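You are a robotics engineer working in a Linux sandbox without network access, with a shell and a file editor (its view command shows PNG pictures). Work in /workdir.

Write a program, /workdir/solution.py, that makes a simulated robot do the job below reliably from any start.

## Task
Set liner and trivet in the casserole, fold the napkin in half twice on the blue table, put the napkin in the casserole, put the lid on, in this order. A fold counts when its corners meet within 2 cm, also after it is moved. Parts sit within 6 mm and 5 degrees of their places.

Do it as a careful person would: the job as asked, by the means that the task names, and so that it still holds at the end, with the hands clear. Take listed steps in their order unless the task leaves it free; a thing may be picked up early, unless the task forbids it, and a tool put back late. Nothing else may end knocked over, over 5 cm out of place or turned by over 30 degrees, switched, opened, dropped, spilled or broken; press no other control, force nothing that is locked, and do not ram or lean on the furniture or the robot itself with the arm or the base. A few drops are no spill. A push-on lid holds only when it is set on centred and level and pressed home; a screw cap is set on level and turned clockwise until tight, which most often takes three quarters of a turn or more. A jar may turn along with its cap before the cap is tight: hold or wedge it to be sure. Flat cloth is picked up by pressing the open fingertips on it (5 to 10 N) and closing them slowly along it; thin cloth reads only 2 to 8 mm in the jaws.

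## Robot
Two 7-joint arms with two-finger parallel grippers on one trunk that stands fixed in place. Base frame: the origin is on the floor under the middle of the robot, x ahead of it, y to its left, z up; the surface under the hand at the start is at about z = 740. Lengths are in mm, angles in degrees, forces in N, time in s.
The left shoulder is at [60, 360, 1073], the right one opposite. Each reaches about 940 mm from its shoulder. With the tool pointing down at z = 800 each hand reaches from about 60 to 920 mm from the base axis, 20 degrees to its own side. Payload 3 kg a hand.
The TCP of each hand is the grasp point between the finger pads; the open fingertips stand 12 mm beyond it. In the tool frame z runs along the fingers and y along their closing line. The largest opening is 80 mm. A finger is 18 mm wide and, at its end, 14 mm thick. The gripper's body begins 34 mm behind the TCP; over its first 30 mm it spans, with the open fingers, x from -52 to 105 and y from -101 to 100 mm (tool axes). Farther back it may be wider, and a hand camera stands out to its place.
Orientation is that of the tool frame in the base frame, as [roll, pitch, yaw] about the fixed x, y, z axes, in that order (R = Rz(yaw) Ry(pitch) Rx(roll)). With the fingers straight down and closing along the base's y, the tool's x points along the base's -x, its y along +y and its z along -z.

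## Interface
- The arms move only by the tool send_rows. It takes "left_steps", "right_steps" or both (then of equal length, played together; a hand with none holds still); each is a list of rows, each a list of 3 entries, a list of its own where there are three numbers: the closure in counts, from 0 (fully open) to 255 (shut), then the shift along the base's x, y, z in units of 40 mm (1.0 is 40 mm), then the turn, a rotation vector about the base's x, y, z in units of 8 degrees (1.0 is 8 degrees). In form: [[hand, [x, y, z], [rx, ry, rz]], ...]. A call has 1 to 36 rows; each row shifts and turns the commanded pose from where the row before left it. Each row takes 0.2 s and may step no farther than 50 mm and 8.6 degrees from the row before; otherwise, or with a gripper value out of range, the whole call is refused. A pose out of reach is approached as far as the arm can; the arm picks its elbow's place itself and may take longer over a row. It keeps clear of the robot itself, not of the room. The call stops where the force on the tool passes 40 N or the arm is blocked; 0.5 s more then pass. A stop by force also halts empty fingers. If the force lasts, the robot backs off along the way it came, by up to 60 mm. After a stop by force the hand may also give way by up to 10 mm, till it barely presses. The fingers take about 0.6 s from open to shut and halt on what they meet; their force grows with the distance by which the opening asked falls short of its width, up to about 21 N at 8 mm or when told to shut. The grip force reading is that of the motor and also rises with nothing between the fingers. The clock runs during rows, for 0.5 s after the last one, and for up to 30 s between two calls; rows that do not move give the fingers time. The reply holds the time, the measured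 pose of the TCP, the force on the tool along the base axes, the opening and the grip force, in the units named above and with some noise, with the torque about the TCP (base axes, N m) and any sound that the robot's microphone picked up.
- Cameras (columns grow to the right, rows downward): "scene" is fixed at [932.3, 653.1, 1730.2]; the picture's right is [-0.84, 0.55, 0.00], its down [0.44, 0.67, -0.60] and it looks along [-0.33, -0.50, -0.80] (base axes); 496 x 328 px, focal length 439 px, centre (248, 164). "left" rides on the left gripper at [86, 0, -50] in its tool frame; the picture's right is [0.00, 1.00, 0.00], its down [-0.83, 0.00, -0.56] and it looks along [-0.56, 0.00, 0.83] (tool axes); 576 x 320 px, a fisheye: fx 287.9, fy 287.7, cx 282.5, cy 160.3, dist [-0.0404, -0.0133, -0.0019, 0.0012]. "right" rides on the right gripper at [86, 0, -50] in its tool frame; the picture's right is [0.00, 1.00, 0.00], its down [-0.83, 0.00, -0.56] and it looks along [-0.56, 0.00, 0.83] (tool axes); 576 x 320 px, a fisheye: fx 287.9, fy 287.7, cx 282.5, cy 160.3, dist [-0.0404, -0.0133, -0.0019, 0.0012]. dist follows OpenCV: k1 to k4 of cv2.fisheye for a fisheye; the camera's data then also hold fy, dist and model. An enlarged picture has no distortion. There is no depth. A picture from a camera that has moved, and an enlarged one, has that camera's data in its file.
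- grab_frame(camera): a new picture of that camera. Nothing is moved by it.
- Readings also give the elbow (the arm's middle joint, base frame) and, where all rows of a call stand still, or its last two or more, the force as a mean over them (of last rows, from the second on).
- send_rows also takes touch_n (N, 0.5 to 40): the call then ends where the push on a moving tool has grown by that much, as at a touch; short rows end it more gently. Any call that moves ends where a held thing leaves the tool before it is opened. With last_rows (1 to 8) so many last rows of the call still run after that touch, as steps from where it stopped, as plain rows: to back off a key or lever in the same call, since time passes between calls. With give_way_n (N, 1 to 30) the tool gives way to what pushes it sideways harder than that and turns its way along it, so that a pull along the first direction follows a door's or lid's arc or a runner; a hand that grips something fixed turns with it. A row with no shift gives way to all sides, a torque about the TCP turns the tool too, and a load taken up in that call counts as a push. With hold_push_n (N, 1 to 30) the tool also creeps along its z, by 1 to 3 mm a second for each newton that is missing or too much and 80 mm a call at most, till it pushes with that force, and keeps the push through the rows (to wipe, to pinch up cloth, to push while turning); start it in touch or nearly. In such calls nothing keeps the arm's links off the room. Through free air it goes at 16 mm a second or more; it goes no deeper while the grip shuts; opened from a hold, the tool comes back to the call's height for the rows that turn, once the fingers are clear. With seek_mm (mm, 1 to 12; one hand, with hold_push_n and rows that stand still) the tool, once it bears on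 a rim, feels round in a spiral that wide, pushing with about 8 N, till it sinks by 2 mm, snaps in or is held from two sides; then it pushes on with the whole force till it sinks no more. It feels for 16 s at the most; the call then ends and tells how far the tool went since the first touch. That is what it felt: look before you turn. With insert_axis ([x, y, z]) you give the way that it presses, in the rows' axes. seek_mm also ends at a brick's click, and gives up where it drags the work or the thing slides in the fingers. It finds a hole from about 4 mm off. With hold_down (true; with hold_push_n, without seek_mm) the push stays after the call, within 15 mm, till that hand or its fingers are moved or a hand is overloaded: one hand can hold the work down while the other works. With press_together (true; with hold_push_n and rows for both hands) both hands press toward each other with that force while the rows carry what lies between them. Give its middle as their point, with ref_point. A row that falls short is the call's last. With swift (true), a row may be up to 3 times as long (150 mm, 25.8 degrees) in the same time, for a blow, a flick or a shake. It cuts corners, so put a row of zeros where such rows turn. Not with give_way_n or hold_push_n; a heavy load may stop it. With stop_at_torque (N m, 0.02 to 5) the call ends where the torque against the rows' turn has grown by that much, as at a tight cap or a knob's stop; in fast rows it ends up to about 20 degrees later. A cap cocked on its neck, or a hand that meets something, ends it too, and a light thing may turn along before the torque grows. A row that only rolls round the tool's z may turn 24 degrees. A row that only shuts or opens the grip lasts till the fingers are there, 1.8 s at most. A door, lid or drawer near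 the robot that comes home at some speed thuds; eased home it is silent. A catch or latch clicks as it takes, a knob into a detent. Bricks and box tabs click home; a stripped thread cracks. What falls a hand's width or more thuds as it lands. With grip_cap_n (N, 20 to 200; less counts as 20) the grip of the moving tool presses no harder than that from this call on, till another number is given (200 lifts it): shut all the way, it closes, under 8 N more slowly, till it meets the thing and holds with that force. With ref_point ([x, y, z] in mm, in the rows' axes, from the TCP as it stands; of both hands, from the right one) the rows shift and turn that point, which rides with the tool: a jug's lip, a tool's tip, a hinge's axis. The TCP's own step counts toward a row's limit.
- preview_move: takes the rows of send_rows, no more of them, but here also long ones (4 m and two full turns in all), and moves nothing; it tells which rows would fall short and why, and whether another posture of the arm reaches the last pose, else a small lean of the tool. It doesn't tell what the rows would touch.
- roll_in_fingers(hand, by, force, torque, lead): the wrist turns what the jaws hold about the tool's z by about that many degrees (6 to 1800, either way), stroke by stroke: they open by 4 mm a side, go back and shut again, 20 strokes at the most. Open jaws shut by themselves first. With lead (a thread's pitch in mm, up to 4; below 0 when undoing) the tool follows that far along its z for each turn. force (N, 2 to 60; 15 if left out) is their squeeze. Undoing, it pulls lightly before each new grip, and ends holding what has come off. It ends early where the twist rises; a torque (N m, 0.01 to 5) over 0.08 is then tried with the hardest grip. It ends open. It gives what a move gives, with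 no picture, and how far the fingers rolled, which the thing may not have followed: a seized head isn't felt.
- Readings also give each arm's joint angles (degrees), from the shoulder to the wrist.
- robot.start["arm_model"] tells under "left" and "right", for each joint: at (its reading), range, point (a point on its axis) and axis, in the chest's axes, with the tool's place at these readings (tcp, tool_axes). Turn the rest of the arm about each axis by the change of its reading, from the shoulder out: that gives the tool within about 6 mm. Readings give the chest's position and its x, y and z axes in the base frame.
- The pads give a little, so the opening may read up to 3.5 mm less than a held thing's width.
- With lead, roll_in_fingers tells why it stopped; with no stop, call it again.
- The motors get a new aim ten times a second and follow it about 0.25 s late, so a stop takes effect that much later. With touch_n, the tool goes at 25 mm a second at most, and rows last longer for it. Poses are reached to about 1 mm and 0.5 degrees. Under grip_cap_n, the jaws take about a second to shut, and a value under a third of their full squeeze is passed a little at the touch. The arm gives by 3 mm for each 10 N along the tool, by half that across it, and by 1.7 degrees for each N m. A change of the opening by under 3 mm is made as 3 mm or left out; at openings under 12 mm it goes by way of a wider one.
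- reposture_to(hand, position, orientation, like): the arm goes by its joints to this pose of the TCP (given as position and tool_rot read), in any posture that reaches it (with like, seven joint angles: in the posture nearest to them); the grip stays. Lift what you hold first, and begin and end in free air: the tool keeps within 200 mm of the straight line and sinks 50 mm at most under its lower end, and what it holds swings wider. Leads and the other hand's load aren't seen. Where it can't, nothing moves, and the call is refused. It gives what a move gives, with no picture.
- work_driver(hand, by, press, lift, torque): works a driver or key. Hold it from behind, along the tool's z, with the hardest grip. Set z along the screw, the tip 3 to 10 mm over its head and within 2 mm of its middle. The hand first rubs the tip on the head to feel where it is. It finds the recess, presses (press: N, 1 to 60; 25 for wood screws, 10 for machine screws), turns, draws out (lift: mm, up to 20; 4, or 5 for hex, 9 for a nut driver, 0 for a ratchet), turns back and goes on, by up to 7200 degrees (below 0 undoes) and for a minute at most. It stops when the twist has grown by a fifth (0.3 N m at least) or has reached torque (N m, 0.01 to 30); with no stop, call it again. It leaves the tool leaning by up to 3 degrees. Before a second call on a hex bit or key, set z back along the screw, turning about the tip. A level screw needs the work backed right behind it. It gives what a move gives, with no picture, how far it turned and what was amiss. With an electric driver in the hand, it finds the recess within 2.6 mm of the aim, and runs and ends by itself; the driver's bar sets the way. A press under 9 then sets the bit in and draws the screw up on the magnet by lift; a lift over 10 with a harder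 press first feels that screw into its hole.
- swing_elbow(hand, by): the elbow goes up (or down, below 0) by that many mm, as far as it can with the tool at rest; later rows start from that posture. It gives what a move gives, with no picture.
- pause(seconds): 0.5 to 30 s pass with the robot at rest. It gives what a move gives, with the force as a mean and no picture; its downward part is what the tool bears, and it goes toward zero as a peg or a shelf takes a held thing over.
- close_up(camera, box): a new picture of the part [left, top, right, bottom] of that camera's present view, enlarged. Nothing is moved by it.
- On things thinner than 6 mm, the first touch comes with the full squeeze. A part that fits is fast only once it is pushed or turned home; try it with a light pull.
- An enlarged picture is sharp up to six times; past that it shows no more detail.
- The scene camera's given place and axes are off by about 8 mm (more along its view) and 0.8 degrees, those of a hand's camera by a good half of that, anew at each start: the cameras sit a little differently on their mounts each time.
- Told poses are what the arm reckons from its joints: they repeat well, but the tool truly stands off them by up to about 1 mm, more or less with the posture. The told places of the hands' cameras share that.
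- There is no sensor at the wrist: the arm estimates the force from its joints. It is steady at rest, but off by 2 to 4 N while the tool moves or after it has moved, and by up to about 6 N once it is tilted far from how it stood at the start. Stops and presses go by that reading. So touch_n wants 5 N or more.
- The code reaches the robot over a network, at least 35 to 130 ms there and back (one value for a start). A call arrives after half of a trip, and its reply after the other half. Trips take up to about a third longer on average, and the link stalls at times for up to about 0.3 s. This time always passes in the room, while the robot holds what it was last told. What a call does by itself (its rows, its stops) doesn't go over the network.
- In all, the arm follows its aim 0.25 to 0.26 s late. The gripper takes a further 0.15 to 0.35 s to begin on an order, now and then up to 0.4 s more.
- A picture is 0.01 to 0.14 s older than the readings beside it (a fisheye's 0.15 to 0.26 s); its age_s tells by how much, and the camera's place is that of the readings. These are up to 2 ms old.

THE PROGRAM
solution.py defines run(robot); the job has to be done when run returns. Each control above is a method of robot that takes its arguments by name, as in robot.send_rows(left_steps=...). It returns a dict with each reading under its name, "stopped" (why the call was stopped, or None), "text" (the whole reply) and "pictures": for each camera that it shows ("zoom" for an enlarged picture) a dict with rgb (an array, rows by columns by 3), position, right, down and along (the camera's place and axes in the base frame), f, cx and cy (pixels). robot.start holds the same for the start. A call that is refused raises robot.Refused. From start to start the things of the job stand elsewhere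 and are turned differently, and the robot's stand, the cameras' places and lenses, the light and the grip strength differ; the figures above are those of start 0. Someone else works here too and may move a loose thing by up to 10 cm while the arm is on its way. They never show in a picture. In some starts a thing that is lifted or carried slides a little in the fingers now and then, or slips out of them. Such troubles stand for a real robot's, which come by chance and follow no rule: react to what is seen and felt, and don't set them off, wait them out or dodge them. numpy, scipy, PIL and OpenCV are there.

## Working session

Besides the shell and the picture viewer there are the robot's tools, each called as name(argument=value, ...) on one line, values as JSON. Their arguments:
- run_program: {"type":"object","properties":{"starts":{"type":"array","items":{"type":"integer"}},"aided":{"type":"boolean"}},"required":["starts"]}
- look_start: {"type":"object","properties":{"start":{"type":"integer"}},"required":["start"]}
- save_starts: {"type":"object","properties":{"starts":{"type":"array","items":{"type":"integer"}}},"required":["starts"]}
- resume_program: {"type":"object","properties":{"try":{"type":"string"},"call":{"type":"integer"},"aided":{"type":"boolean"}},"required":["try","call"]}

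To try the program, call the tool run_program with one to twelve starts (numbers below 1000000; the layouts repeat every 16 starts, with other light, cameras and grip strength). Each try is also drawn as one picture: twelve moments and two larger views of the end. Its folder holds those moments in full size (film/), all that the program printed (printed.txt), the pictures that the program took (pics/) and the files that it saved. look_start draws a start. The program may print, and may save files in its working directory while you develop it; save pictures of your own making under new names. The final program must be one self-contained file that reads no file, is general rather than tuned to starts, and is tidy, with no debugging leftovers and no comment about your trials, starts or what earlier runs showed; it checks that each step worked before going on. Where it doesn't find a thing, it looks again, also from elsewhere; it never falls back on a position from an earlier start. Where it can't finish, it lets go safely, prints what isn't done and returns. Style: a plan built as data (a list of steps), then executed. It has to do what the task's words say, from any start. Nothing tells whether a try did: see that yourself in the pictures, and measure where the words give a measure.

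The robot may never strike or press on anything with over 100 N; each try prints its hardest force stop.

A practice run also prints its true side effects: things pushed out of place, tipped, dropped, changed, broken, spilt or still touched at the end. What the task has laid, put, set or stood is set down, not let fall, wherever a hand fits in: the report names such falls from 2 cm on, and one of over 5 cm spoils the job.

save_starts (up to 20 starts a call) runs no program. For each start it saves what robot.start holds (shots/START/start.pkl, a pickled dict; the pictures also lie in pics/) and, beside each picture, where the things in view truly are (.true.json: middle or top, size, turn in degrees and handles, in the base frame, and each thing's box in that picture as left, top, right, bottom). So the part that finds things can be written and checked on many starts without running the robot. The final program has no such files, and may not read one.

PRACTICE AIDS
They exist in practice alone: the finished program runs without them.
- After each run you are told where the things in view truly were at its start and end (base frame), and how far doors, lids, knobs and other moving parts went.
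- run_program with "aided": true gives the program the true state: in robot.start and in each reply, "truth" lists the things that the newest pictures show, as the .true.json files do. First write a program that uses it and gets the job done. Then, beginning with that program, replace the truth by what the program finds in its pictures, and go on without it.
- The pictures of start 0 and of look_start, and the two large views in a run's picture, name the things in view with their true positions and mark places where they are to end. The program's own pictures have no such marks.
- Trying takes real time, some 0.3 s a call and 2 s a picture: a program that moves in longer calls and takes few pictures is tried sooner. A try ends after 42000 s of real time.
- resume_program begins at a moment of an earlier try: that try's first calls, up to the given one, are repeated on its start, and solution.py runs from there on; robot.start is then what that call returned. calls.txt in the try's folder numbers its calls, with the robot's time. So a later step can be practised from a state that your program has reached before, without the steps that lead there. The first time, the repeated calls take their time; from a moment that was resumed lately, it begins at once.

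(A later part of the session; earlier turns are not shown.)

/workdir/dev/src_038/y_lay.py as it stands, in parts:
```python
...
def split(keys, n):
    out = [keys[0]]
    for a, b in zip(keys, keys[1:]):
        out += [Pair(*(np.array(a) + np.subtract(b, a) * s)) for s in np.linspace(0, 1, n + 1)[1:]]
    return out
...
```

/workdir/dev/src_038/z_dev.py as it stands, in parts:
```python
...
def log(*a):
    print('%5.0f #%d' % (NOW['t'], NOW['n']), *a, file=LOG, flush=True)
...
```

```bash
cd /workdir/dev && cat src/b_vision.py src/c_eyes.py
```

```text
# ---------------------------------------------------------------- pictures

TABLE_COLOUR = np.array([0.72, 0.86, 1.0])
CLOTH_Z = TABLE_Z + 2


def colour_gains(rgb):
    """Gains that give the table, the bluest large area of a picture, its usual colour."""
    pixels = cv2.GaussianBlur(rgb, (0, 0), 1.5).reshape(-1, 3).astype(float)
    pixels = pixels[pixels.min(1) > 25]
    warmth = pixels[:, 0] / pixels[:, 2]
    table = np.median(pixels[warmth < np.percentile(warmth, 30)], axis=0)
    return TABLE_COLOUR / table * table[2]


def mounted(picture, mount):
    """The camera's place and axes, corrected by a shift and a turn in its own axes."""
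    told = np.array([picture['right'], picture['down'], picture['along']], float)
    return picture['position'] + mount[:3] @ told, turn(mount[3:], 1) @ told


class View:
    """A hand camera's picture, sorted by colour, that can be read at points of the room."""

    def __init__(self, picture, gains, mount):
        self.picture = picture
        self.eye, self.axes = mounted(picture, mount)
        rgb = cv2.GaussianBlur(picture['rgb'].astype(np.float32), (0, 0), 0.6) * gains
        red, green, blue = np.moveaxis(rgb, -1, 0) + 2
        self.area = {'red': red > 1.4 * green,
                     'yellow': (green - blue > 0.13 * (red + green + blue) + 6) & (red < 1.4 * green),
                     'steel': (red > 0.87 * blue) & (red < 1.25 * green) & (green < 1.25 * blue),
                     'blue': red < 0.82 * blue}
        self.contrast = {'red': red - 1.15 * green, 'steel': rgb.min(-1)}

    def read(self, image, points):
        """The values of image where the points appear in it; NaN for those out of view."""
        lens = self.picture
        x, y, z = np.moveaxis((points - self.eye) @ self.axes.T, -1, 0)
        side = np.hypot(x, y) + 1e-9
        angle = np.arctan2(side, z)
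        bent = angle * np.polyval([*lens['dist'][::-1], 1], angle ** 2) / side
        where = [lens['cy'] + lens['fy'] * bent * y - 0.5, lens['cx'] + lens['f'] * bent * x - 0.5]
        values = ndimage.map_coordinates(image.astype(np.float32), where, order=1, cval=np.nan)
        return np.where(angle < np.radians(62), values, np.nan)


def grid(centre, half, step):
    """A level square of points."""
    span = np.arange(-half, half + step / 2, step)
    return centre + np.stack(np.meshgrid(span, span, 0.0, indexing='ij'), -1)[:, :, 0]


def meet(eye, rays, point, normal=UP):
    """Where rays from eye meet a plane."""
    return eye + rays * ((point - eye) @ normal / (rays @ normal))[..., None]


# ---------------------------------------------------------------- round things

Part = namedtuple('Part', 'name colour radius height')
CASSEROLE = Part('casserole', 'red', 124.0, 56.0)
LINER = Part('liner', 'steel', 116.0, 54.0)
TRIVET = Part('trivet', 'steel', 105.0, 20.0)
LID = Part('lid', 'red', 120.0, 10.0)
NAPKIN = Part('napkin', 'yellow', 130.0, CLOTH_Z - TABLE_Z)
KNOB = Part('lid', 'steel', 19.5, 46.0)
CASSEROLE_FOOT = Part('casserole', 'red', 118.0, 0.0)
SPOKES = 180


class Ring(namedtuple('Ring', 'centre normal', defaults=[UP])):
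    """The pose of a part's rim."""

    @property
    def tilt(self):
        return np.degrees(np.arccos(min(self.normal[2], 1)))

    def spokes(self, count):
        angles = np.linspace(0, 2 * np.pi, count, endpoint=False)
        return np.column_stack([np.cos(angles), np.sin(angles), 0 * angles]) @ swing(UP, self.normal).T


def match_outline(view, part, guess, reach):
    """The ring near guess at which the part's colour ends best, and the share of it that does."""
    step = max(reach / 55, 2)
    centres = grid(guess.centre, reach, step).reshape(-1, 1, 3)
    spokes, area = guess.spokes(36), view.area[part.colour]
    inside = view.read(area, centres + spokes * (part.radius - 1.5 - step / 2))
    outside = centres + spokes * (part.radius + 2 + step / 2)
    beyond = np.fmin(view.read(area, outside), view.read(area, outside - guess.normal * part.height))
    ends = inside * (1 - beyond)
    share = np.nansum(ends, 1) / np.maximum(np.isfinite(ends).sum(1), 20)
    share = ndimage.gaussian_filter(share.reshape(2 * [int(np.sqrt(len(share)))]), 0.5).ravel()
    best = guess._replace(centre=centres[share.argmax(), 0])
    return match_outline(view, part, best, 3 * step) if step > 2 else (best, share.max())


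def rim_rays(view, part, ring, span):
    """Rays to the sharpest edge within span of the ring, wherever there is one."""
    spokes, radii = ring.spokes(SPOKES), part.radius + np.arange(-span - 2, span + 2.1, 0.2)
    profile = view.read(view.contrast[part.colour], ring.centre + spokes[:, None] * radii[:, None])
    drop = np.nan_to_num(-ndimage.gaussian_filter1d(profile, 3, axis=1, order=1)[:, 9:-9] / 0.2)
    peak = drop.argmax(1)
    found = (drop.max(1) > 2) & (peak > 0) & (peak < drop.shape[1] - 1)
    return (ring.centre + spokes * radii[peak + 9, None] - view.eye)[found]


def fit_rim(views, part, ring, spans, level=True):
    """Fits the ring to the rim's edge; also gives the share of the rim that lies on an edge.

    A level ring keeps its height; any other is free to rise and tilt.
    """
    def moved(x):
        _, dx, dy, dz, roll, pitch = np.pad(x, (0, 6 - len(x)))
        return Ring(ring.centre + [dx, dy, dz], turn([roll, pitch, 0], 1) @ ring.normal)

    def misfit(x):
        centre, normal = moved(x)
        radii = [np.linalg.norm(meet(view.eye, r, centre, normal) - centre, axis=1) for view, r in zip(views, rays)]
        return np.append(np.concatenate(radii) - part.radius - x[0], np.full(3, 0.3 * x[0]))

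    for span in spans:
        rays = [rim_rays(view, part, ring, span) for view in views]
        if min(map(len, rays)) < SPOKES / 6:
            return ring, 0.0
        most = np.array([2.5, 12, 12, 12, 8, 8])[:3 if level else 6]
        fit = least_squares(misfit, 0 * most, bounds=(-most, most), loss='cauchy', f_scale=span / 5, xtol=1e-3)
        ring = moved(fit.x)
    rays = [rim_rays(view, part, ring, 5) for view in views]
    return ring, (np.abs(misfit(fit.x[:1])) < 1).sum() / SPOKES / len(views)


def fit_level_rim(view, part, guess):
    """Fits a level rim that is within about 5 mm of the guess, keeping clear of other edges."""
    starts = [guess] + [guess + 2.5 * heading(angle) for angle in range(0, 360, 60)]
    return max((fit_rim([view], part, Ring(start), (3, 2.5)) for start in starts), key=lambda fit: fit[1])


def find_level_rim(view, part, near, support=0.45):
    """The middle of a level rim at the height of near and within 130 mm of it, or None."""
    ring, share = match_outline(view, part, Ring(near), 130)
    ring, seen = fit_level_rim(view, part, ring.centre)
    return ring.centre if share > 0.4 and seen > support else None


def fit_loose_rim(views, part, guess):
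    """Fits a rim that may be some way off the guess in place, height and tilt."""
    shifts = [np.zeros(3)] + [12 * way * sign for way in np.eye(3) for sign in (1, -1)]
    leans = [np.eye(3)] + [turn(heading(angle), 9) for angle in range(0, 360, 90)]
    fits = []
    for lean in leans:
        for shift in shifts:
            start = Ring(guess.centre + shift, lean @ guess.normal)
            fits.append(fit_rim(views, part, start, (9, 6, 4, 2.5), level=False))
            if fits[-1][1] > 0.5:
                return fits[-1]
    return max(fits, key=lambda fit: fit[1])


def count_holes(view, centre):
    """The number of small dark spots around centre: the trivet has them, the liner's floor has none."""
    points = grid(centre, 90, 1)
    grey = np.nan_to_num(view.read(view.contrast['steel'], points))
    spots, _ = ndimage.label((grey < 0.7 * ndimage.grey_closing(grey, 13)) & (apart(points, centre) < 75))
    return np.sum(np.bincount(spots.ravel())[1:] >= 4)


# ---------------------------------------------------------------- cloth

def cloth_area(view, near, reach, step):
    """A level grid, and its largest patch of yellow with the stripes between."""
    points = grid(near, reach, step)
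    yellow = ndimage.binary_opening(view.read(view.area['yellow'], points) > 0.5, np.ones((3, 3)))
    labels, count = ndimage.label(ndimage.maximum_filter(yellow, int(28 / step)))
    if count == 0:
        return points, yellow
    return points, yellow & (labels == np.bincount(labels[yellow]).argmax())


class Cloth(namedtuple('Cloth', 'centre line width length')):
    """A cloth's outline: its width lies along the bearing line, its length at right angles."""

    def measures(self, width, length):
        return abs(self.width - width) < 18 and abs(self.length - length) < 18


def find_cloth(view, near, line):
    """The outline of the cloth, with the axis nearest to line as its own, or None."""
    points, cloth = cloth_area(view, near, 260, 0.8)
    if cloth.sum() * 0.8 ** 2 < 4000:
        return None
    points = points[cloth]
    box = cv2.boxPoints(cv2.minAreaRect(points[:, :2].astype(np.float32)))
    line += (bearing(box[1] - box[0]) - line + 45) % 90 - 45
    corners = []
    for quarter in range(4):
        outward = heading(line + 45 + 90 * quarter)
        out = points @ outward
        corners.append(points[out > out.max() - 1.5].mean(0) + outward * 1.5)
    a, b, c, d = corners
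    width, length = (a + d - b - c) / 2, (a + b - c - d) / 2
    line = bearing(width + turn(UP, -90) @ length)
    return Cloth(np.mean(corners, axis=0), line, np.linalg.norm(width), np.linalg.norm(length))


def cloth_ends(view, position, line):
    """How far the cloth reaches behind and ahead of the fingers at position."""
    ahead, along = np.arange(-175, 175, 0.5), np.arange(-18, 19.0)
    points = at(position, CLOTH_Z + 1) + ahead[:, None, None] * heading(line + 90) + along[:, None] * heading(line)
    reached = ahead[(view.read(view.area['yellow'], points) > 0.5).sum(1) >= 3]
    return np.array([-reached.min(), reached.max()]) if len(reached) else np.zeros(2)


def table_edge(view, near):
    """The x at which the table begins."""
    points = grid(at(near, TABLE_Z), 320, 2)
    labels, _ = ndimage.label(ndimage.binary_opening(view.read(view.area['blue'], points) > 0.5, np.ones((5, 5))))
    table = labels == np.bincount(labels[labels > 0], minlength=1).argmax()
    return points[int(np.percentile(table.argmax(0)[table.any(0)], 20)), 0, 0]


def check_middles(view, near):
    """The middles of the yellow checks of the flat napkin, the largest check first."""
    points, cloth = cloth_area(view, near, 230, 0.8)
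    labels, count = ndimage.label(cloth)
    checks = sorted((points[labels == k + 1] for k in range(count)), key=len, reverse=True)
    return np.array([check.mean(0) for check in checks if len(check) > 100]).reshape(-1, 3)


def fit_mount(views, near):
    """The camera's mount error under which all views put the napkin's checks at the same places.

    Also gives by how much they still disagree.
    """
    seen = [check_middles(view, near) for view in views]
    if min(map(len, seen)) < 12:
        return np.zeros(6), np.inf
    pattern = max(seen, key=len)
    rays = np.full((len(views), len(pattern), 3), np.nan)
    for row, view, middles in zip(rays, views, seen):
        gaps = apart((middles - middles[0])[:, None], pattern - pattern[0])
        close = gaps.min(1) < 8
        row[gaps.argmin(1)[close]] = (middles[close] - view.eye) @ view.axes.T
    usable = np.isfinite(rays[..., 0])

    def scatter(mount):
        cameras = [mounted(view.picture, mount) for view in views]
        places = np.array([meet(eye, row @ axes, near) for row, (eye, axes) in zip(rays, cameras)])
        return (places - np.nanmean(places, 0))[usable][:, :2].ravel()

    fit = least_squares(scatter, np.zeros(6), loss='soft_l1', f_scale=0.4)
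    return fit.x, np.percentile(np.abs(fit.fun), 85)


# ---------------------------------------------------------------- looking

CAMERA = np.array([86.0, 0.0, -50.0])
LOOKING_LEAN = -27.0
SURVEY = [(hand, np.array([x, SIDE[hand] * y, TABLE_Z]))
          for x, y in ((570, 330), (830, 100), (450, 80), (820, 380), (450, 380)) for hand in HANDS]

# Where the left camera aims from the napkin's middle, from what height and with what yaw.
CALIBRATION_VIEWS = [((0, 130, 0), 440, 0), ((0, 0, 0), 350, 0), ((-110, 0, 0), 400, -85),
                     ((0, 130, 0), 440, -170), ((0, 0, 0), 340, -170)]

# Where the left camera stands to look at a part that the other hand holds.
SIDE_VIEWS = [(-100, 280, 260), (130, 250, 300)]


def mirrored(vector, hand):
    """A vector given for the left hand, for either."""
    return np.multiply(vector, [1.0, SIDE[hand], 1.0])


class Eyes:
    """Finds things with the hand cameras and remembers where they were last seen."""

    def __init__(self, arms):
        self.arms = arms
        self.gains = {}
        self.mount = {hand: np.zeros(6) for hand in HANDS}
        self.top = {part: TABLE_Z + part.height for part in (CASSEROLE, LINER, TRIVET, LID, NAPKIN)}
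        self.places = {}
        self.doubted = {}
        self.table_edge = None

    def views(self, hands):
        self.arms.robot.pause(seconds=0.5)
        views = []
        for hand in hands:
            picture = self.arms.robot.grab_frame(camera=hand)['pictures'][hand]
            if hand not in self.gains:
                self.gains[hand] = colour_gains(picture['rgb'])
            views.append(View(picture, self.gains[hand], self.mount[hand]))
        return views

    def look(self, hand, target, offset, yaw):
        """Looks at target from target + offset, or from as near to there as the arm gets."""
        homeward = unit(at(shoulder(hand) - target - offset, 0))
        for pull in range(0, 400, 20):
            eye = target + offset + pull * homeward
            rot = swing(-UP, unit(target - eye)) @ tool(yaw, LOOKING_LEAN)
            position = eye - rot @ CAMERA
            if reach_left(hand, position, rot) > 20:
                break
        self.arms.travel(hand, position, rot, 80)
        return self.views([hand])[0]

    def look_down(self, hand, target, height, yaw=0.0):
        self.arms.make_way(hand, target)
        return self.look(hand, target, UP * height, yaw)

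    def look_from_side(self, hand, target):
        return [self.look(hand, target, mirrored(offset, hand), -90 * SIDE[hand]) for offset in SIDE_VIEWS]

    def survey(self, *parts):
        """Looks over the table from one spot after another till these things are found."""
        best = dict.fromkeys(parts, 0.5)
        for hand, spot in SURVEY:
            view = self.look_down(hand, spot, 450)
            for part in parts:
                near = at(spot, self.top[part])
                if part is NAPKIN:
                    points, cloth = cloth_area(view, near, 440, 3)
                    place, share = points[cloth].sum(0) / max(cloth.sum(), 1), cloth.sum() / 1000
                else:
                    (place, _), share = match_outline(view, part, Ring(near), 440)
                if share > best[part]:
                    best[part], self.places[part] = share, place
            if min(best.values()) > 0.75:
                return
        for part in parts:
            if part not in self.places:
                raise Trouble(f'the {part.name} is not to be seen')

    def locate(self, part, measure):
        """Measures a thing from right above it; looks around if it is not where it was.

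        measure(hand, near) gives the thing's middle, or None, and what else it found.
        """
        for _ in range(4):
            if part not in self.places:
                self.survey(part)
            near = self.places.pop(part)
            centre, found = measure(nearer_hand(near), near)
            if centre is not None:
                self.places[part] = centre
                if apart(centre, near) < 30:
                    return found
        raise Trouble(f'the {part.name} is not to be found')

    def locate_rim(self, part):
        def measure(hand, near):
            centre = find_level_rim(self.look_down(hand, near, 330, -60 * SIDE[hand]), part, near)
            return centre, centre
        return self.locate(part, measure)

    def locate_cloth(self, line, height=400):
        def measure(hand, near):
            view = self.look_down(hand, near, height, line - 180 * (hand == 'left'))
            if self.table_edge is None:
                self.table_edge = table_edge(view, near)
            cloth = find_cloth(view, near, line)
            return cloth and cloth.centre, cloth
        return self.locate(NAPKIN, measure)

    def seen_twice(self, part, centre):
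        """Notes a place that a close look did not bear out; tells whether it was the same last time."""
        last, self.doubted[part] = self.doubted.get(part), centre
        return last is not None and apart(last, centre) < 3

    def calibrate(self, hand):
        """Finds how the hand's camera really sits from several views of the flat napkin."""
        near = self.locate_cloth(90).centre
        views = [self.look_down(hand, near + mirrored(aim, hand), height, yaw * SIDE[hand])
                 for aim, height, yaw in CALIBRATION_VIEWS]
        mount, scatter = fit_mount(views, near)
        if scatter > 0.9:
            raise Trouble(f'the views of the {hand} camera disagree')
        self.mount[hand] = mount
```

```bash
cd /workdir/dev && cat src/z_dev.py src/y_p2.py; cat fs.py; ls /workdir/runs | tail -30
```

```text
# ---- development logging
import traceback
np.set_printoptions(precision=1, suppress=True, linewidth=200)
TRUTH = {}
LOG = open('log.txt', 'w')
NAMES = {'casserole': 'casserole', 'liner': 'steel liner', 'trivet': 'steel trivet', 'lid': 'casserole lid', 'napkin': 'napkin'}
NOW = {'t': 0, 'n': 0}
def log(*a):
    print('%5.0f #%d' % (NOW['t'], NOW['n']), *a, file=LOG, flush=True)
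def true(part):
    return TRUTH.get(NAMES[part.name], {})
class Spy:
    def __init__(s, robot):
        s.r = robot; s.start = robot.start; s.Refused = robot.Refused; s.take(robot.start)
    def take(s, r):
        for t in r.get('truth') or []:
            if 'centre' in t: TRUTH[t['name']] = t
        if 't' in r: NOW['t'] = r['t']
    def __getattr__(s, name):
        def call(**k):
            t0 = NOW['t']
            try: r = getattr(s.r, name)(**k)
            except s.Refused as e:
                log('   REFUSED', name, k.get('hand'), np.round(k.get('position', 0)), str(e)[:150]); raise
            NOW['n'] += 1; s.take(r)
            if name == 'reposture_to': log('   posture', k['hand'], np.round(k['position']), np.round(r[k['hand'] + '_joint angles']), np.round(r[k['hand'] + '_elbow']), 'dt %.1f' % (r['t'] - t0))
            st = r.get('stopped')
            if st and 'changed by as much' not in st: log('   STOP', st[:st.find(';')][:95], *[np.round(r[h + k]).astype(int).tolist() for k in ('_position', '_contact_force' if 'force' in st else '_joint angles') for h in HANDS])
            elif not st:
                for line in r['text'].split('\n'):
                    if 'out of reach' in line: log('   SHORT', line[:5], line[58:170], *[np.round(r[h + k]).astype(int).tolist() for k in ('_position', '_joint angles') for h in HANDS])
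                    if 'thud' in line or 'click' in line: log('   SOUND', line[:150])
            return r
        return call
def after(owner, name, show):
    f = getattr(owner, name) if owner else globals()[name]
    def g(*a, **k):
        r = f(*a, **k)
        try: show(r, *a, **k)
        except Exception: log('LOGERR', traceback.format_exc()[-300:])
        return r
    setattr(owner, name, g) if owner else globals().__setitem__(name, g)
def err(part, c):
    return (c - true(part)['centre'])[:2] if true(part) else ''
def own():
    return np.array(true(NAPKIN)['own_corners'])
def spread():
    C = own(); return round(max(np.linalg.norm(a - b) for a in C for b in C))
after(Eyes, 'survey', lambda r, e, *parts: log('survey', *['%s %s' % (p.name, err(p, e.places[p])) for p in parts]))
after(None, 'fit_mount', lambda r, *a: log('mount', r[0][:3], (r[0][3:] * 10), 'scatter %.2f' % r[1]))
after(None, 'find_level_rim', lambda r, v, part, near, support=0: log(' rim', part.name, 'close' if support else '', None if r is None else err(part, r), 'su %.2f' % FIT[0][1]))
after(None, 'table_edge', lambda r, *a: log(' edge', r))
def show_loose(r, views, part, guess):
    ring, su = r; t = true(part)
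    mid = ring.centre - ring.normal * (part.height / 2 if part is not LID else -13)
    log(' held', part.name, 'off guess', ring.centre - guess.centre, 'tilt %.1f su %.2f' % (ring.tilt, su), *(['err', mid - t['centre'], 'true tilt', t['tilt']] if t else []))
after(None, 'fit_loose_rim', show_loose)
after(Setter, 'pick', lambda r, s, *a: log(' picked', s.part.name, s.hand, s.arms.width(s.hand), s.arms.pose(s.hand)[0], 'yaw %.0f' % yaw_of(s.hand, s.arms.pose(s.hand)[1])))
def show_low(r, s, ring):
    t = None
    log(' lowered', s.part.name, s.arms.state[s.hand + '_contact_force'], 'above seat %.1f' % (s.expected_ring().centre[2] - s.setting.seat), *([np.subtract(t['centre'], true(CASSEROLE)['centre']), t['tilt']] if t else []))
after(Setter, 'lower', show_low)
def show_fit(r, view, part, seat):
    log('  seatfit', part.name, (r[0].centre - seat)[:2], 'su %.2f' % r[1], *([np.subtract(true(part)['centre'], true(CASSEROLE)['centre']), true(part)['tilt']] if true(part) else []))
after(Setter, 'seated', lambda r, s: log(' seated', s.part.name, r, 'su %.2f' % FIT[0][1], (FIT[0][0].centre - s.brought_to)[:2], *([np.subtract(true(s.part)['centre'], true(CASSEROLE)['centre']), true(s.part)['tilt']] if true(s.part) else [])))
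FIT = [0]
after(None, 'fit_level_rim', lambda r, *a: FIT.__setitem__(0, r))
after(Setter, 'draw_near', lambda r, s, c: log(' drew', c, s.arms.pose(s.hand)[0]))
def show_cloth(c, view, near, line):
    if c is None: return log(' cloth none')
    o = []
    if true(NAPKIN):
        F = np.array([heading(c.line), heading(c.line + 90)]).T; K = (np.array(true(NAPKIN)['corners']) - c.centre) @ F
        o = ['box', np.r_[K.min(0), K.max(0)][[0, 2, 1, 3]].round(), 'own', str(((own() - c.centre) @ F).round().astype(int).tolist()).replace(' ', ''), 'S', spread(), 'top', true(NAPKIN)['top_z'] - 740]
    log(' cloth', c.centre[:2].round(), 'line %.1f %.0fx%.0f' % (c.line, c.width, c.length), *o)
after(None, 'find_cloth', show_cloth)
after(Folder, 'slide', lambda r, f, c, s: log(' slid', s[:2]))
Folder.widths = lambda f: np.array([f.arms.width(h) for h in HANDS])
CS = []
def show_extent(r, f, line):
    o = []
    if true(NAPKIN):
        if f.widths().min() > 20: CS[:] = [own()]
        else:
            e = heading(line + 90); C0 = CS[0]; d = (C0 - own()) @ e * np.sign((C0 - C0.mean(0)) @ e)
            o = ['drawn', d.round().astype(int)[[0, 1, 3, 2]]]
    log(' extent', np.round(r).astype(int), 'w', f.widths(), *o)
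after(Folder, 'extent', show_extent)
after(None, 'count_holes', lambda r, *a: log(' holes', r))
after(Folder, 'scoop', lambda r, f, *c: log(' scoop', f.widths()))
_release = Folder.release
def release(f, pair):
    log(' release', f.widths()); _release(f, pair)
Folder.release = release
_carry = carry_out
def carry_out(job, step):
    log('==', step.title); return _carry(job, step)
after(Job, 'clear_hands', lambda r, j: log('!! trouble'))
_run = run
def run(robot):
    _run(Spy(robot)); log('end')

def key(f): return int(abs(f.arms.robot.start['left_position'][0] * 10 + f.arms.robot.start['right_position'][1] * 10))
END = FIRST_END.shifted(up=7, tilt=22)
STRESS = FIRST_FOLD._replace(way=[END.shifted(-162, 122), END])
class Rolled(Pair):
    def poses(self):
        half = heading(self.line) * self.gap / 2
        return {'left': (np.array(self[:3]) + half + UP * 1.0, tool(self.line - 180, self.lean + 8, -self.tilt)),
                'right': (np.array(self[:3]) - half, tool(self.line, self.lean - 8, self.tilt))}
N = [0]
def trial(job):
    f = job.folder; arms = f.arms
    k = (key(f) + N[0]) % 6
    cloth = f.with_room(SECOND_PINCH)
    opening = 46 if k == 2 else 41
    pair = SECOND_PINCH.about(cloth.centre + (11 if k == 4 else 3) * heading(cloth.line))._replace(line=cloth.line).shifted(-4 * (k == 1))
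    if k == 5: pair = pair._replace(gap=102).about(heading(cloth.line))
    f.come_down(pair.shifted(up=6 + 4 * (k == 5)), opening)
    if k == 5:
        arms.move_all(Rolled(*pair.shifted(up=10)).poses(), 4); arms.move_all(Rolled(*pair.shifted(up=6)).poses(), 4)
    b, a, _ = f.extent(pair.line)
    if abs(a - b - 8 * (k == 1)) > 12: raise Trouble('moved')
    N[0] += 1
    log(' variant', k)
    if k == 3:
        arms.slide_jaws([opening] * 8, hands=['left'], hold_push_n=10)
        arms.slide_jaws([*range(opening - 4, 12, -4), 0, 0, 0], hands=['left'], hold_push_n=10)
        f.extent(pair.line)
        arms.slide_jaws([30] * 3, hands=['right'])
        arms.slide_jaws([30] * 8, hands=['right'], hold_push_n=10)
        arms.slide_jaws([*range(26, 12, -4), 0, 0, 0], hands=['right'], hold_push_n=10)
    else:
        arms.slide_jaws([opening] * 8, hold_push_n=10)
        arms.slide_jaws([*range(opening - 4, 12, -4), 0, 0, 0], hold_push_n=10)
    up = (Rolled if k == 5 else Pair)(*pair.shifted(up=24))
    arms.move_all(up.poses(), 4)
    f.extent(pair.line)
    arms.move_all(type(up)(*pair.shifted(up=6)).poses(), 4)
    arms.slide_jaws([14, 24, 34, 44, 44]); arms.move_all(pair.shifted(up=50, gap=130).poses(), 10)
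    arms.move_all(pair._replace(z=CLEAR_Z, gap=220).poses(), 25)
def relay(job):
    f = job.folder
    cloth = f.eyes.locate_cloth(45)
    if not (abs(cloth.length - 130) < 25 and cloth.width > 200): raise Trouble('shape')
    spot = f.free_spot(FIRST_FOLD, cloth.centre)
    slack = np.clip(258 - cloth.width, 0, 45)
    f.scoops = cycle(SCOOPS[:1] if not getattr(f, 'bad', 0) else SCOOPS[1:]); f.bad = 1
    pair = f.scoop(cloth, FIRST_FOLD._replace(way=[FIRST_END._replace(gap=166 - slack)])); f.bad = 0
    way = [k.about(spot) for k in STRESS.way]
    held = pair.shifted(-10, 20, gap=166)
    f.carry([pair, held, held.shifted(-60, tilt=0, z=TOUCH_Z + 136), way[0]], 10)
    f.carry(way, 10); f.release(way[-1]); f.eyes.places[NAPKIN] = at(spot, CLOTH_Z)
PLAN[5] = PLAN[5]._replace(arguments=(STRESS,))
PLAN[6:] = [Step('trial', trial, (), 3), Step('relay', relay, (), 3)] * 6
PLAN[-1:] = []
import glob,sys,re
for r in [a for a in sys.argv[1:] if a!='-v']:
    for f in sorted(glob.glob(f'/workdir/runs/{r}_start*/log.txt'),key=lambda f:int(re.findall(r'start(\d+)',f)[0])):
        out=[re.findall(r'start(\d+)',f)[0]+':']; on=False; want=False
        for l in open(f):
            l=re.sub(r'\s+',' ',l).replace('. ',' ').replace('.]',']').replace('[ ','[').replace(' ]',']')
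            if 'in half again' in l: on=True
            if '== put the lid' in l: on=False
            if not on: continue
            if ' variant' in l: out.append('\n   V'+l.split('variant ')[1].strip().replace(' ','/'))
            if ' cloth' in l and 'own' in l and not want and int(re.findall(r'S (\d+)',l)[0])>200:
                o=eval(re.findall(r'own (\S+)',l)[0]); out.append('e%d,%d l%d,%d'%(o[0][0],o[1][0],o[3][1]-o[0][1],o[2][1]-o[1][1]))
            if ' extent' in l and 'drawn' not in l and '-v' not in sys.argv: continue
            if ' extent' in l: out.append(l.split('extent ')[1].strip().replace(' ',',').replace(',w,',' w').replace(',drawn,',' d') if '[40,40' not in l else '')
            if 'regrasp' in l: out.append('RE'+l.split('regrasp ')[1].replace('variant ','').replace(' ','')[:6])
            if '!!' in l: out.append('!!')
            if ' release' in l: want=True; out.append('r'+l.split('release ')[1].strip().replace(' ',','))
            if ' scoop' in l: out.append('| sc'+l.split('scoop ')[1].strip().replace(' ',','))
            if want and ' cloth' in l:
                want=False; out.append(re.findall(r'\d+x\d+',l)[0] if 'x' in l else 'none')
                if 'own' in l:
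                    o=eval(re.findall(r'own (\S+)',l)[0]); S=int(re.findall(r'S (\d+)',l)[0])
                    out.append('S%d'%S+str([[p[0]-o[0][0],p[1]-o[0][1]] for p in o[1:]]).replace(' ',''))
        print(*out)
037_start122
037_start124
037_start125
037_start126
037_start127
038_start110
039_start100
039_start101
039_start102
039_start103
039_start104
039_start106
039_start107
039_start108
039_start109
039_start110
039_start113
039_start114
040_start0
040_start1
040_start10
040_start11
040_start13
040_start15
040_start2
040_start3
040_start4
040_start6
040_start7
040_start9
```

```bash
cd /workdir/dev && cat > ex2.py <<'EOF'
import glob,re,sys
rows=[]
for f in sorted(glob.glob('/workdir/runs/0[34]*_start*/log.txt')):
    on=False; prev=None; n=0; var=''
    for l in open(f):
        if 'in half again' in l or '== trial' in l: on=True
        if '== put the' in l: on=False
        if not on: continue
        if ' variant' in l: var=l.split('variant')[1].strip()
        if ' extent' in l:
            nums=[float(x) for x in re.findall(r'-?\d+\.?\d*', l.split('extent')[1])]
            if 'drawn' in l and prev and len(nums)>=9:
                n+=1
                if min(nums[3:5])<15: rows.append((nums[4],nums[3],prev[0]+prev[1]-nums[0]-nums[1],nums[0],nums[1],nums[5:9],f.split('/')[3],n,var))
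            elif 'drawn' not in l: prev=nums
rows.sort()
for r in rows:
    if r[0]<2.75 or r[2]<33: print('wR %.1f wL %.1f drawnsum %3d (%3d %3d)'%r[:5], [int(x) for x in r[5]], *r[6:])
print(len(rows))
import numpy as np
g=[r[2] for r in rows if 2.75<=r[0]<7.2]
print(np.percentile(g,[0,2,5,10,50,90,100]))
EOF
python3 ex2.py
```

```text
wR 0.0 wL 1.2 drawnsum   7 (126 128) [-3, 5, 2, 5] 034_start6 2 22 10
wR 1.9 wL 2.6 drawnsum  26 (110 120) [14, 12, 13, 13] 035_start108 5 
wR 1.9 wL 2.6 drawnsum  29 (118 114) [8, 12, 21, 20] 035_start108 1 
wR 1.9 wL 2.6 drawnsum  29 (119 114) [9, 9, 21, 18] 033_start0 1 0
wR 1.9 wL 4.1 drawnsum  31 (116 114) [11, 12, 19, 20] 040_start3 2 3
wR 1.9 wL 5.1 drawnsum  34 (113 114) [6, 20, 18, 29] 035_start108 2 
wR 2.0 wL 1.6 drawnsum  23 (118 120) [6, 8, 18, 22] 033_start6 1 1
wR 2.0 wL 1.7 drawnsum  50 (111 104) [19, 27, 19, 35] 040_start2 1 4
wR 2.0 wL 2.0 drawnsum  34 (116 112) [10, 16, 21, 20] 033_start2 1 0
wR 2.0 wL 2.0 drawnsum  34 (118 114) [11, 13, 21, 34] 034_start2 1 40 15
wR 2.0 wL 2.2 drawnsum  30 (117 118) [11, 9, 21, 20] 033_start15 1 0
wR 2.0 wL 2.2 drawnsum  37 (112 114) [17, 13, 20, 18] 040_start15 1 5
wR 2.0 wL 2.3 drawnsum  25 (119 119) [7, 8, 18, 18] 040_start7 1 2
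wR 2.0 wL 2.3 drawnsum  27 (116 117) [8, 9, 20, 18] 034_start6 1 40 15
wR 2.0 wL 2.3 drawnsum  30 (116 116) [11, 10, 20, 20] 033_start7 1 1
wR 2.0 wL 2.4 drawnsum  26 (109 121) [11, 10, 16, 17] 034_start4 3 40 15
wR 2.0 wL 2.4 drawnsum  29 (114 116) [11, 9, 21, 19] 034_start4 1 44 10
wR 2.0 wL 2.6 drawnsum  35 (112 115) [16, 16, 17, 18] 040_start13 3 3
wR 2.0 wL 4.1 drawnsum  26 (117 117) [10, 9, 19, 19] 040_start7 3 3
wR 2.0 wL 5.2 drawnsum  25 (118 116) [9, 9, 20, 18] 033_start11 1 0
wR 2.2 wL 2.0 drawnsum  47 (108 107) [19, 22, 20, 32] 040_start7 4 4
wR 2.2 wL 2.2 drawnsum  35 (114 114) [14, 10, 23, 20] 033_start10 1 1
wR 2.2 wL 2.4 drawnsum  42 (106 114) [25, 13, 39, 16] 040_start15 2 0
wR 2.2 wL 3.8 drawnsum  41 (108 111) [21, 20, 23, 21] 040_start1 1 0
wR 2.2 wL 4.7 drawnsum  40 (106 111) [14, 19, 25, 29] 037_start114 2 
wR 2.2 wL 4.7 drawnsum  40 (110 112) [19, 17, 18, 21] 037_start114 1 
wR 2.2 wL 9.5 drawnsum  46 (114 108) [16, 20, 20, 23] 040_start13 1 2
wR 2.3 wL 2.0 drawnsum  44 (108 107) [18, 23, 22, 23] 034_start1 1 44 10
wR 2.4 wL 2.0 drawnsum  43 (104 108) [21, 20, 25, 21] 040_start4 1 4
wR 2.4 wL 2.1 drawnsum  41 (110 112) [19, 21, 20, 21] 035_start109 1 
wR 2.4 wL 2.4 drawnsum  56 (100 109) [22, 26, 29, 28] 034_start2 3 47 10
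wR 2.4 wL 2.6 drawnsum  45 (107 111) [21, 20, 23, 21] 033_start13 1 0
wR 2.4 wL 2.8 drawnsum  41 (107 108) [20, 23, 21, 22] 033_start4 1 1
wR 2.5 wL 2.5 drawnsum  41 (111 112) [19, 17, 19, 20] 035_start100 1 
wR 2.5 wL 2.5 drawnsum  44 (111 111) [19, 21, 21, 20] 037_start122 1 
wR 2.5 wL 4.0 drawnsum  40 (108 110) [20, 20, 21, 21] 035_start111 1 
wR 2.5 wL 4.0 drawnsum  46 ( 98 110) [28, 20, 27, 30] 037_start114 3 
wR 2.6 wL 2.2 drawnsum  41 (108 112) [21, 19, 21, 20] 037_start125 1 
wR 2.6 wL 2.2 drawnsum  41 (110 112) [19, 21, 21, 19] 037_start124 1 
wR 2.6 wL 2.3 drawnsum  41 (110 112) [19, 21, 21, 20] 037_start119 1 
wR 2.6 wL 2.3 drawnsum  42 (109 111) [20, 20, 21, 19] 037_start127 1 
wR 2.6 wL 2.3 drawnsum  42 (110 112) [21, 18, 21, 18] 037_start113 1 
wR 2.6 wL 2.6 drawnsum  40 (110 112) [20, 18, 22, 19] 034_start10 1 40 15
wR 2.6 wL 3.3 drawnsum  40 (106 110) [20, 19, 20, 21] 040_start3 3 4
wR 2.7 wL 2.0 drawnsum  42 (108 110) [20, 20, 22, 18] 035_start103 1 
wR 2.7 wL 2.0 drawnsum  54 (106 102) [21, 25, 35, 34] 033_start2 2 0
wR 2.7 wL 2.2 drawnsum  37 (110 112) [21, 18, 21, 19] 033_start1 1 1
wR 2.7 wL 2.2 drawnsum  45 (106 108) [20, 21, 23, 22] 037_start120 1 
wR 2.7 wL 2.2 drawnsum  50 (107 108) [21, 20, 33, 34] 033_start15 2 0
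wR 2.7 wL 2.3 drawnsum  50 (104 105) [17, 26, 29, 30] 034_start6 3 44 10
wR 2.7 wL 2.4 drawnsum  38 (110 113) [20, 18, 21, 18] 034_start9 1 47 10
wR 2.7 wL 4.5 drawnsum  45 (107 110) [20, 21, 20, 21] 035_start106 1 
wR 2.7 wL 4.6 drawnsum  44 (110 112) [16, 23, 17, 23] 040_start9 1 1
wR 40.7 wL 4.8 drawnsum   1 (128 132) [1, 2, 0, 1] 040_start3 1 3
wR 40.9 wL 4.6 drawnsum   4 (128 130) [2, 1, 2, 1] 040_start13 2 3
wR 41.0 wL 4.9 drawnsum   4 (126 130) [1, 1, 1, 1] 040_start7 2 3
107
[34.   34.88 38.2  39.   43.   69.6  81.  ]
```

```bash
cd /workdir/dev && python3 fs.py 033 034 | cut -c1-330
```

```text
0: e-59,-58 l1,1 
   V0 REright0 [119,114,13] w[2.6,1.9] d[9,9,21,18] [107,108,6] w[2.6,2.9] d[20,18,33,33] r[2.6,2.9] 126x129 S46[[2,8],[-13,44],[-12,13]] | sc[2.9,2.6] r[2.9,2.6] 120x128 S52[[-3,6],[-14,51],[-11,10]]
1: e-61,-58 l0,0 
   V1 REright1 [110,112,11] w[2.2,2.7] d[21,18,21,19] [86,92,12] w[2.2,3.1] d[49,43,50,52] r[2.2,3.1] 127x129 S25[[16,-5],[-3,11],[-1,1]] | sc[4,3.4] r[4,3.2] 125x126 S15[[13,-4],[2,7],[0,2]]
2: e-59,-58 l0,-1 
   V0 REright0 [116,112,10] w[2,2] d[10,16,21,20] [106,102,6] w[2,2.7] d[21,25,35,34] r[2,2.7] 121x132 S25[[2,4],[-11,22],[-11,14]] | sc[2.4,3.1] r[2,3.1] 120x130 S28[[2,4],[-12,25],[-9,10]]
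3: e-57,-57 l2,1 
   V0 REright0 [110,110,14] w[3,3.3] d[20,18,18,19] [97,98,6] w[3,3.3] d[33,34,33,35] r[3,3.3] 126x128 S11[[7,4],[-1,11],[-1,1]] | sc[2.6,4.8] r[2.6,4.4] 126x125 S11[[1,2],[-4,8],[-3,0]]
4: e-59,-57 l1,0 
   V1 REright1 [107,108,9] w[2.8,2.4] d[20,23,21,22] [92,88,11] w[2.8,3.2] d[42,45,52,48] r[2.8,3.2] 120x130 S22[[6,19],[-7,21],[-8,12]] r[2.4,2.4] !! 123x133 S23[[8,16],[-6,22],[-9,12]] | sc[4,2.8] r[4,2.8] 119x131 S53[[6,8],[-9,53],[-10,14]]
5:
6: e-59,-59 l1,-1 
   V1 REright1 [118,120,10] w[1.6,2] d[6,8,18,22] [96,96,6] w[1.6,3.1] d[37,37,52,52] r[1.6,3.1] 117x129 S28[[6,1],[-13,22],[-9,14]] | sc[3.5,2.7] r[3.1,2.7] 125x115 S43[[-8,8],[-32,28],[-9,10]]
7: e-60,-57 l0,0 
   V1 REright1 [116,116,14] w[2.3,2] d[11,10,20,20] [94,96,4] w[2.3,3.1] d[35,37,50,51] r[2.3,3.1] 118x135 S29[[5,2],[-14,24],[-10,15]] r[2,2.3] !! 122x133 S30[[8,2],[-12,24],[-9,15]] | sc[3.8,2.5] r[3.8,2.5] 126x125 S41[[-9,7],[-26,31],[-6,10]]
10: e-58,-56 l1,0 
   V1 REright1 [114,114,14] w[2.2,2.2] d[14,10,23,20] [98,95,8] w[2.2,3.2] d[37,31,52,45] r[2.2,3.2] 116x131 S29[[3,4],[-16,24],[-10,15]] | sc[3.5,3.5] r[3.5,3.2] 127x124 S36[[-14,5],[-25,25],[-8,12]]
11: e-60,-58 l1,-1 
   V0 REright0 [118,116,16] w[5.2,2] d[9,9,20,18] [108,106,6] w[4.8,2.8] d[20,20,33,33] r[2.4,2.8] 119x134 S25[[4,5],[-9,23],[-12,16]] | sc[2.4,3.2] r[2.4,3.2] 121x129 S49[[3,0],[-8,48],[-10,11]]
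13: e-63,-58 l1,0 
   V0 REright0 [107,111,10] w[2.6,2.4] d[21,20,23,21] [96,92,14] w[2.6,3.1] d[35,41,50,53] r[2.6,3.1] 120x133 S27[[10,4],[-10,22],[-9,15]] | sc[2.6,2.6] r[2.6,2.6] 122x130 S25[[3,2],[-12,21],[-9,12]]
15: e-62,-61 l1,1 
   V0 REright0 [117,118,14] w[2.2,2] d[11,9,21,20] [107,108,5] w[2.2,2.7] d[21,20,33,34] r[2.2,2.8] 120x134 S25[[6,3],[-8,23],[-11,16]] | sc[2.5,3.2] r[2.5,2.2] 118x130 S27[[3,4],[-9,25],[-8,12]]
0: 
   V22/10 e-60,-57 l0,-1 !! 
   V44/10 e-63,-58 l0,-2 [99,112,15] w[8.6,2.9] d[32,16,32,16] !! 
   V47/10 e-72,-61 l-31,-1 [105,102,9] w[9.6,9.1] d[12,20,21,25] !! 
   V40/15 e-71,-57 l-20,-6 [109,114,10] w[2.6,3.4] d[15,15,20,18] r[2.6,3.4] 130x122 S35[[29,-20],[7,-3],[6,-11]] | sc[2.9,4.3] !! !! !! !! !!
1: 
   V44/10 e-59,-58 l0,-1 [108,107,10] w[2,2.3] d[18,23,22,23] !! 
   V47/10 e-65,-60 l-6,0 [108,96,10] w[2.3,2.9] d[16,26,20,30] r[2.3,2.9] 125x129 S27[[14,2],[-4,22],[-2,1]] | sc[4,2.7] r[4,2.7] 123x128 S22[[6,1],[-5,19],[-4,4]]
2: 
   V40/15 e-60,-62 l1,0 [118,114,12] w[2,2] d[11,13,21,34] !! 
   V22/10 e-65,-47 l-3,-17 !! 
   V44/10 e-65,-45 l-3,-17 [102,120,10] w[2.4,8.8] d[24,17,24,16] !! 
   V47/10 e-66,-55 l-7,-17 [100,109,11] w[2.4,2.4] d[22,26,29,28] !!
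3: 
   V47/10 e-58,-60 l1,4 [106,113,14] w[4.4,8.9] d[20,16,31,18] !! 
   V40/15 e-60,-61 l4,1 [104,109,10] w[2.6,3] d[22,19,22,20] r[2.6,2.6] 125x127 S9[[4,4],[1,9],[-2,5]] r[2.6,10] !! 128x128 S9[[4,4],[0,10],[-3,5]] r[2.6,10] !! 128x128 S10[[6,5],[1,11],[-2,5]] r[3,9.6] !! 128x128 S9[[5,4],[0,10],[-2,4]] r[3,9.6] !! 129x128 S9[[5,4],[1,9],[-1,4]] r[3,9.6] !!
4: 
   V44/10 e-60,-57 l0,-2 [114,116,14] w[2.4,2] d[11,9,21,19] !! 
   V47/10 e-67,-50 l-11,-10 [98,116,19] w[2.4,3.2] d[27,16,36,17] !! 
   V40/15 e-65,-53 l-5,-11 [109,121,18] w[2.4,2] d[11,10,16,17] !! 
   V22/10 e-72,-52 l-18,-16 !!
6: 
   V40/15 e-60,-57 l0,-1 [116,117,14] w[2.3,2] d[8,9,20,18] !! 
   V22/10 e-67,-51 l-7,-10 [126,128,16] w[1.2,0] d[-3,5,2,5] !! 
   V44/10 e-67,-57 l-7,-9 [104,105,18] w[2.3,2.7] d[17,26,29,30] r[2.3,2.7] 122x128 S26[[1,1],[-12,23],[-3,7]] !! r[2.3,2.3] !! 128x127 S24[[1,0],[-11,21],[-2,4]] | sc[2.3,2.7] r[2.3,2.7] 124x125 S18[[0,1],[-7,15],[-3,3]]
7: 
   V44/10 e-59,-57 l0,-1 [110,111,10] w[2.5,2.9] d[19,20,19,20] r[2.5,2.9] 126x128 S12[[5,4],[-4,11],[-3,1]] | sc[2.3,3.6] r[2.3,3.4] 125x126 S10[[9,1],[3,9],[-1,1]]
8: 
   V47/10 e-60,-57 l1,0 [105,110,8] w[2.2,3.1] d[24,22,25,22] r[2.2,3.1] 126x127 S11[[8,1],[2,10],[-2,0]] | sc[3.7,3.1] r[3.6,3.1] 125x125 S12[[2,1],[-3,11],[-2,1]]
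9: 
   V47/10 e-58,-58 l0,-2 [110,113,10] w[2.4,2.7] d[20,18,21,18] r[2.4,2.7] 126x127 S13[[2,6],[-3,11],[-1,1]] | sc[2.4,3.5] r[2.4,3.5] 127x125 S11[[6,1],[2,9],[0,0]]
10: 
   V40/15 e-56,-56 l0,0 [110,112,8] w[2.6,2.6] d[20,18,22,19] r[2.6,2.6] 124x128 S19[[3,5],[-7,17],[-4,5]] | sc[2.9,3.5] r[2.6,3.2] 121x128 S18[[4,3],[-6,17],[-8,10]]
11:
15: 
   V22/10 e-61,-62 l0,0 !! 
   V44/10 e-62,-61 l0,0 [110,114,9] w[2.5,3.4] d[18,16,19,16] r[2.5,3.4] 128x127 S11[[2,5],[0,10],[-2,0]] | sc[2.2,4.8] r[2.4,4.8] 126x127 S11[[3,4],[-2,11],[-1,1]]
```

```bash
cd /workdir/dev && cat p2.py; python3 p2.py 040 | cut -c1-260
```

```text
import glob,sys,re
r=sys.argv[1]
for f in sorted(glob.glob(f'/workdir/runs/{r}_start*/log.txt'),key=lambda f:int(re.findall(r'start(\d+)',f)[0])):
    out=[re.findall(r'start(\d+)',f)[0]+':']; on=False; last=''
    for l in open(f):
        l=re.sub(r'\s+',' ',l).replace('. ',' ').replace('.]',']').replace('[ ','[').replace(' ]',']')
        if '== trial' in l or 'half again' in l: on=True
        if not on: continue
        if ' cloth' in l and 'own' in l:
            o=eval(re.findall(r'own (\S+)',l)[0]); last=re.findall(r'\d+x\d+',l)[0]+' e%d,%d l%d,%d'%(o[0][0]-o[3][0],o[1][0]-o[2][0],o[3][1]-o[0][1],o[2][1]-o[1][1])
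        if ' variant' in l: out.append('\n   V'+l.split('variant ')[1].strip()+' '+last)
        if 'drawn' in l: out.append(l.split('extent ')[1].strip().replace(' ',',').replace(',w,',' w').replace(',drawn,',' d'))
        if '!!' in l: out.append('!!')
        if ' release' in l: out.append('r'+l.split('release ')[1].strip().replace(' ',','))
    print(*out)
0: 
   V1 125x257 e4,7 l0,-1 [100,112,18] w[4.3,2.9] d[27,23,29,23] r[0,0] !! r[0,0] !! r[0,0] !!
1: 
   V0 125x258 e8,7 l0,1 [108,111,6] w[3.8,2.2] d[21,20,23,21] r[0,0] !! r[0,0] !! r[0,0] !!
2: 
   V4 125x257 e5,7 l1,-1 [111,104,22] w[1.7,2] d[19,27,19,35] r[0,1.7] !! r[0,1.7] !! r[0,1.7] !!
3: 
   V3 124x256 e5,2 l2,1 [128,132,18] w[4.8,40.7] d[1,2,0,1] [116,114,13] w[4.1,1.9] d[11,12,19,20] r[1.9,1.9] 
   V4 125x255 e3,3 l4,0 [106,110,15] w[3.3,2.6] d[20,19,20,21] r[0,0] !! r[0,0] !! r[0,0] !!
4: 
   V4 124x256 e5,7 l0,-1 [104,108,15] w[2,2.4] d[21,20,25,21] r[0,0] !! r[0,0] !! r[0,0] !!
6: 
   V2 125x257 e6,6 l1,0 [108,111,14] w[2.3,4.7] d[21,20,21,20] r[0,0] !! r[0,0] !! r[0,0] !!
7: 
   V2 124x257 e6,7 l1,0 [119,119,12] w[2.3,2] d[7,8,18,18] r[1.6,1.6] 
   V3 125x256 e3,3 l4,2 [126,130,20] w[4.9,41] d[1,1,1,1] [117,117,16] w[4.1,2] d[10,9,19,19] r[1.6,1.8] 
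   V4 125x255 e5,5 l2,-1 [108,107,18] w[2,2.2] d[19,22,20,32] r[0,1.6] !! r[0,1.6] !! r[0,1.6] !!
9: 
   V1 124x257 e4,8 l0,-2 [110,112,10] w[4.6,2.7] d[16,23,17,23] r[0,1.6] !! r[0,1.6] !! r[0,1.6] !!
10: 
   V2 125x257 e7,7 l0,0 [109,110,7] w[1.3,3.5] d[23,24,22,24] r[0,0] !! r[0,0] !! r[0,0] !!
11: 
   V4 124x258 e6,8 l1,-1 [108,110,12] w[3.6,3.2] d[18,17,21,19] r[0,0] !! r[0,1.6] !! r[0,1.6] !!
13: 
   V2 124x256 e5,7 l1,0 [114,108,7] w[9.5,2.2] d[16,20,20,23] r[1.8,1.8] 
   V3 125x253 e3,2 l3,0 [128,130,16] w[4.6,40.9] d[2,1,2,1] [112,115,12] w[2.6,2] d[16,16,17,18] r[0,1.5] !! r[0,1.8] !! r[0,1.8] !!
15: 
   V5 125x258 e6,7 l1,0 [112,114,12] w[2.2,2] d[17,13,20,18] r[1.3,1.7] 
   V0 125x256 e5,1 l3,5 [106,114,8] w[2.4,2.2] d[25,13,39,16] r[0,0] !! r[0,0] !! r[0,0] !!
```

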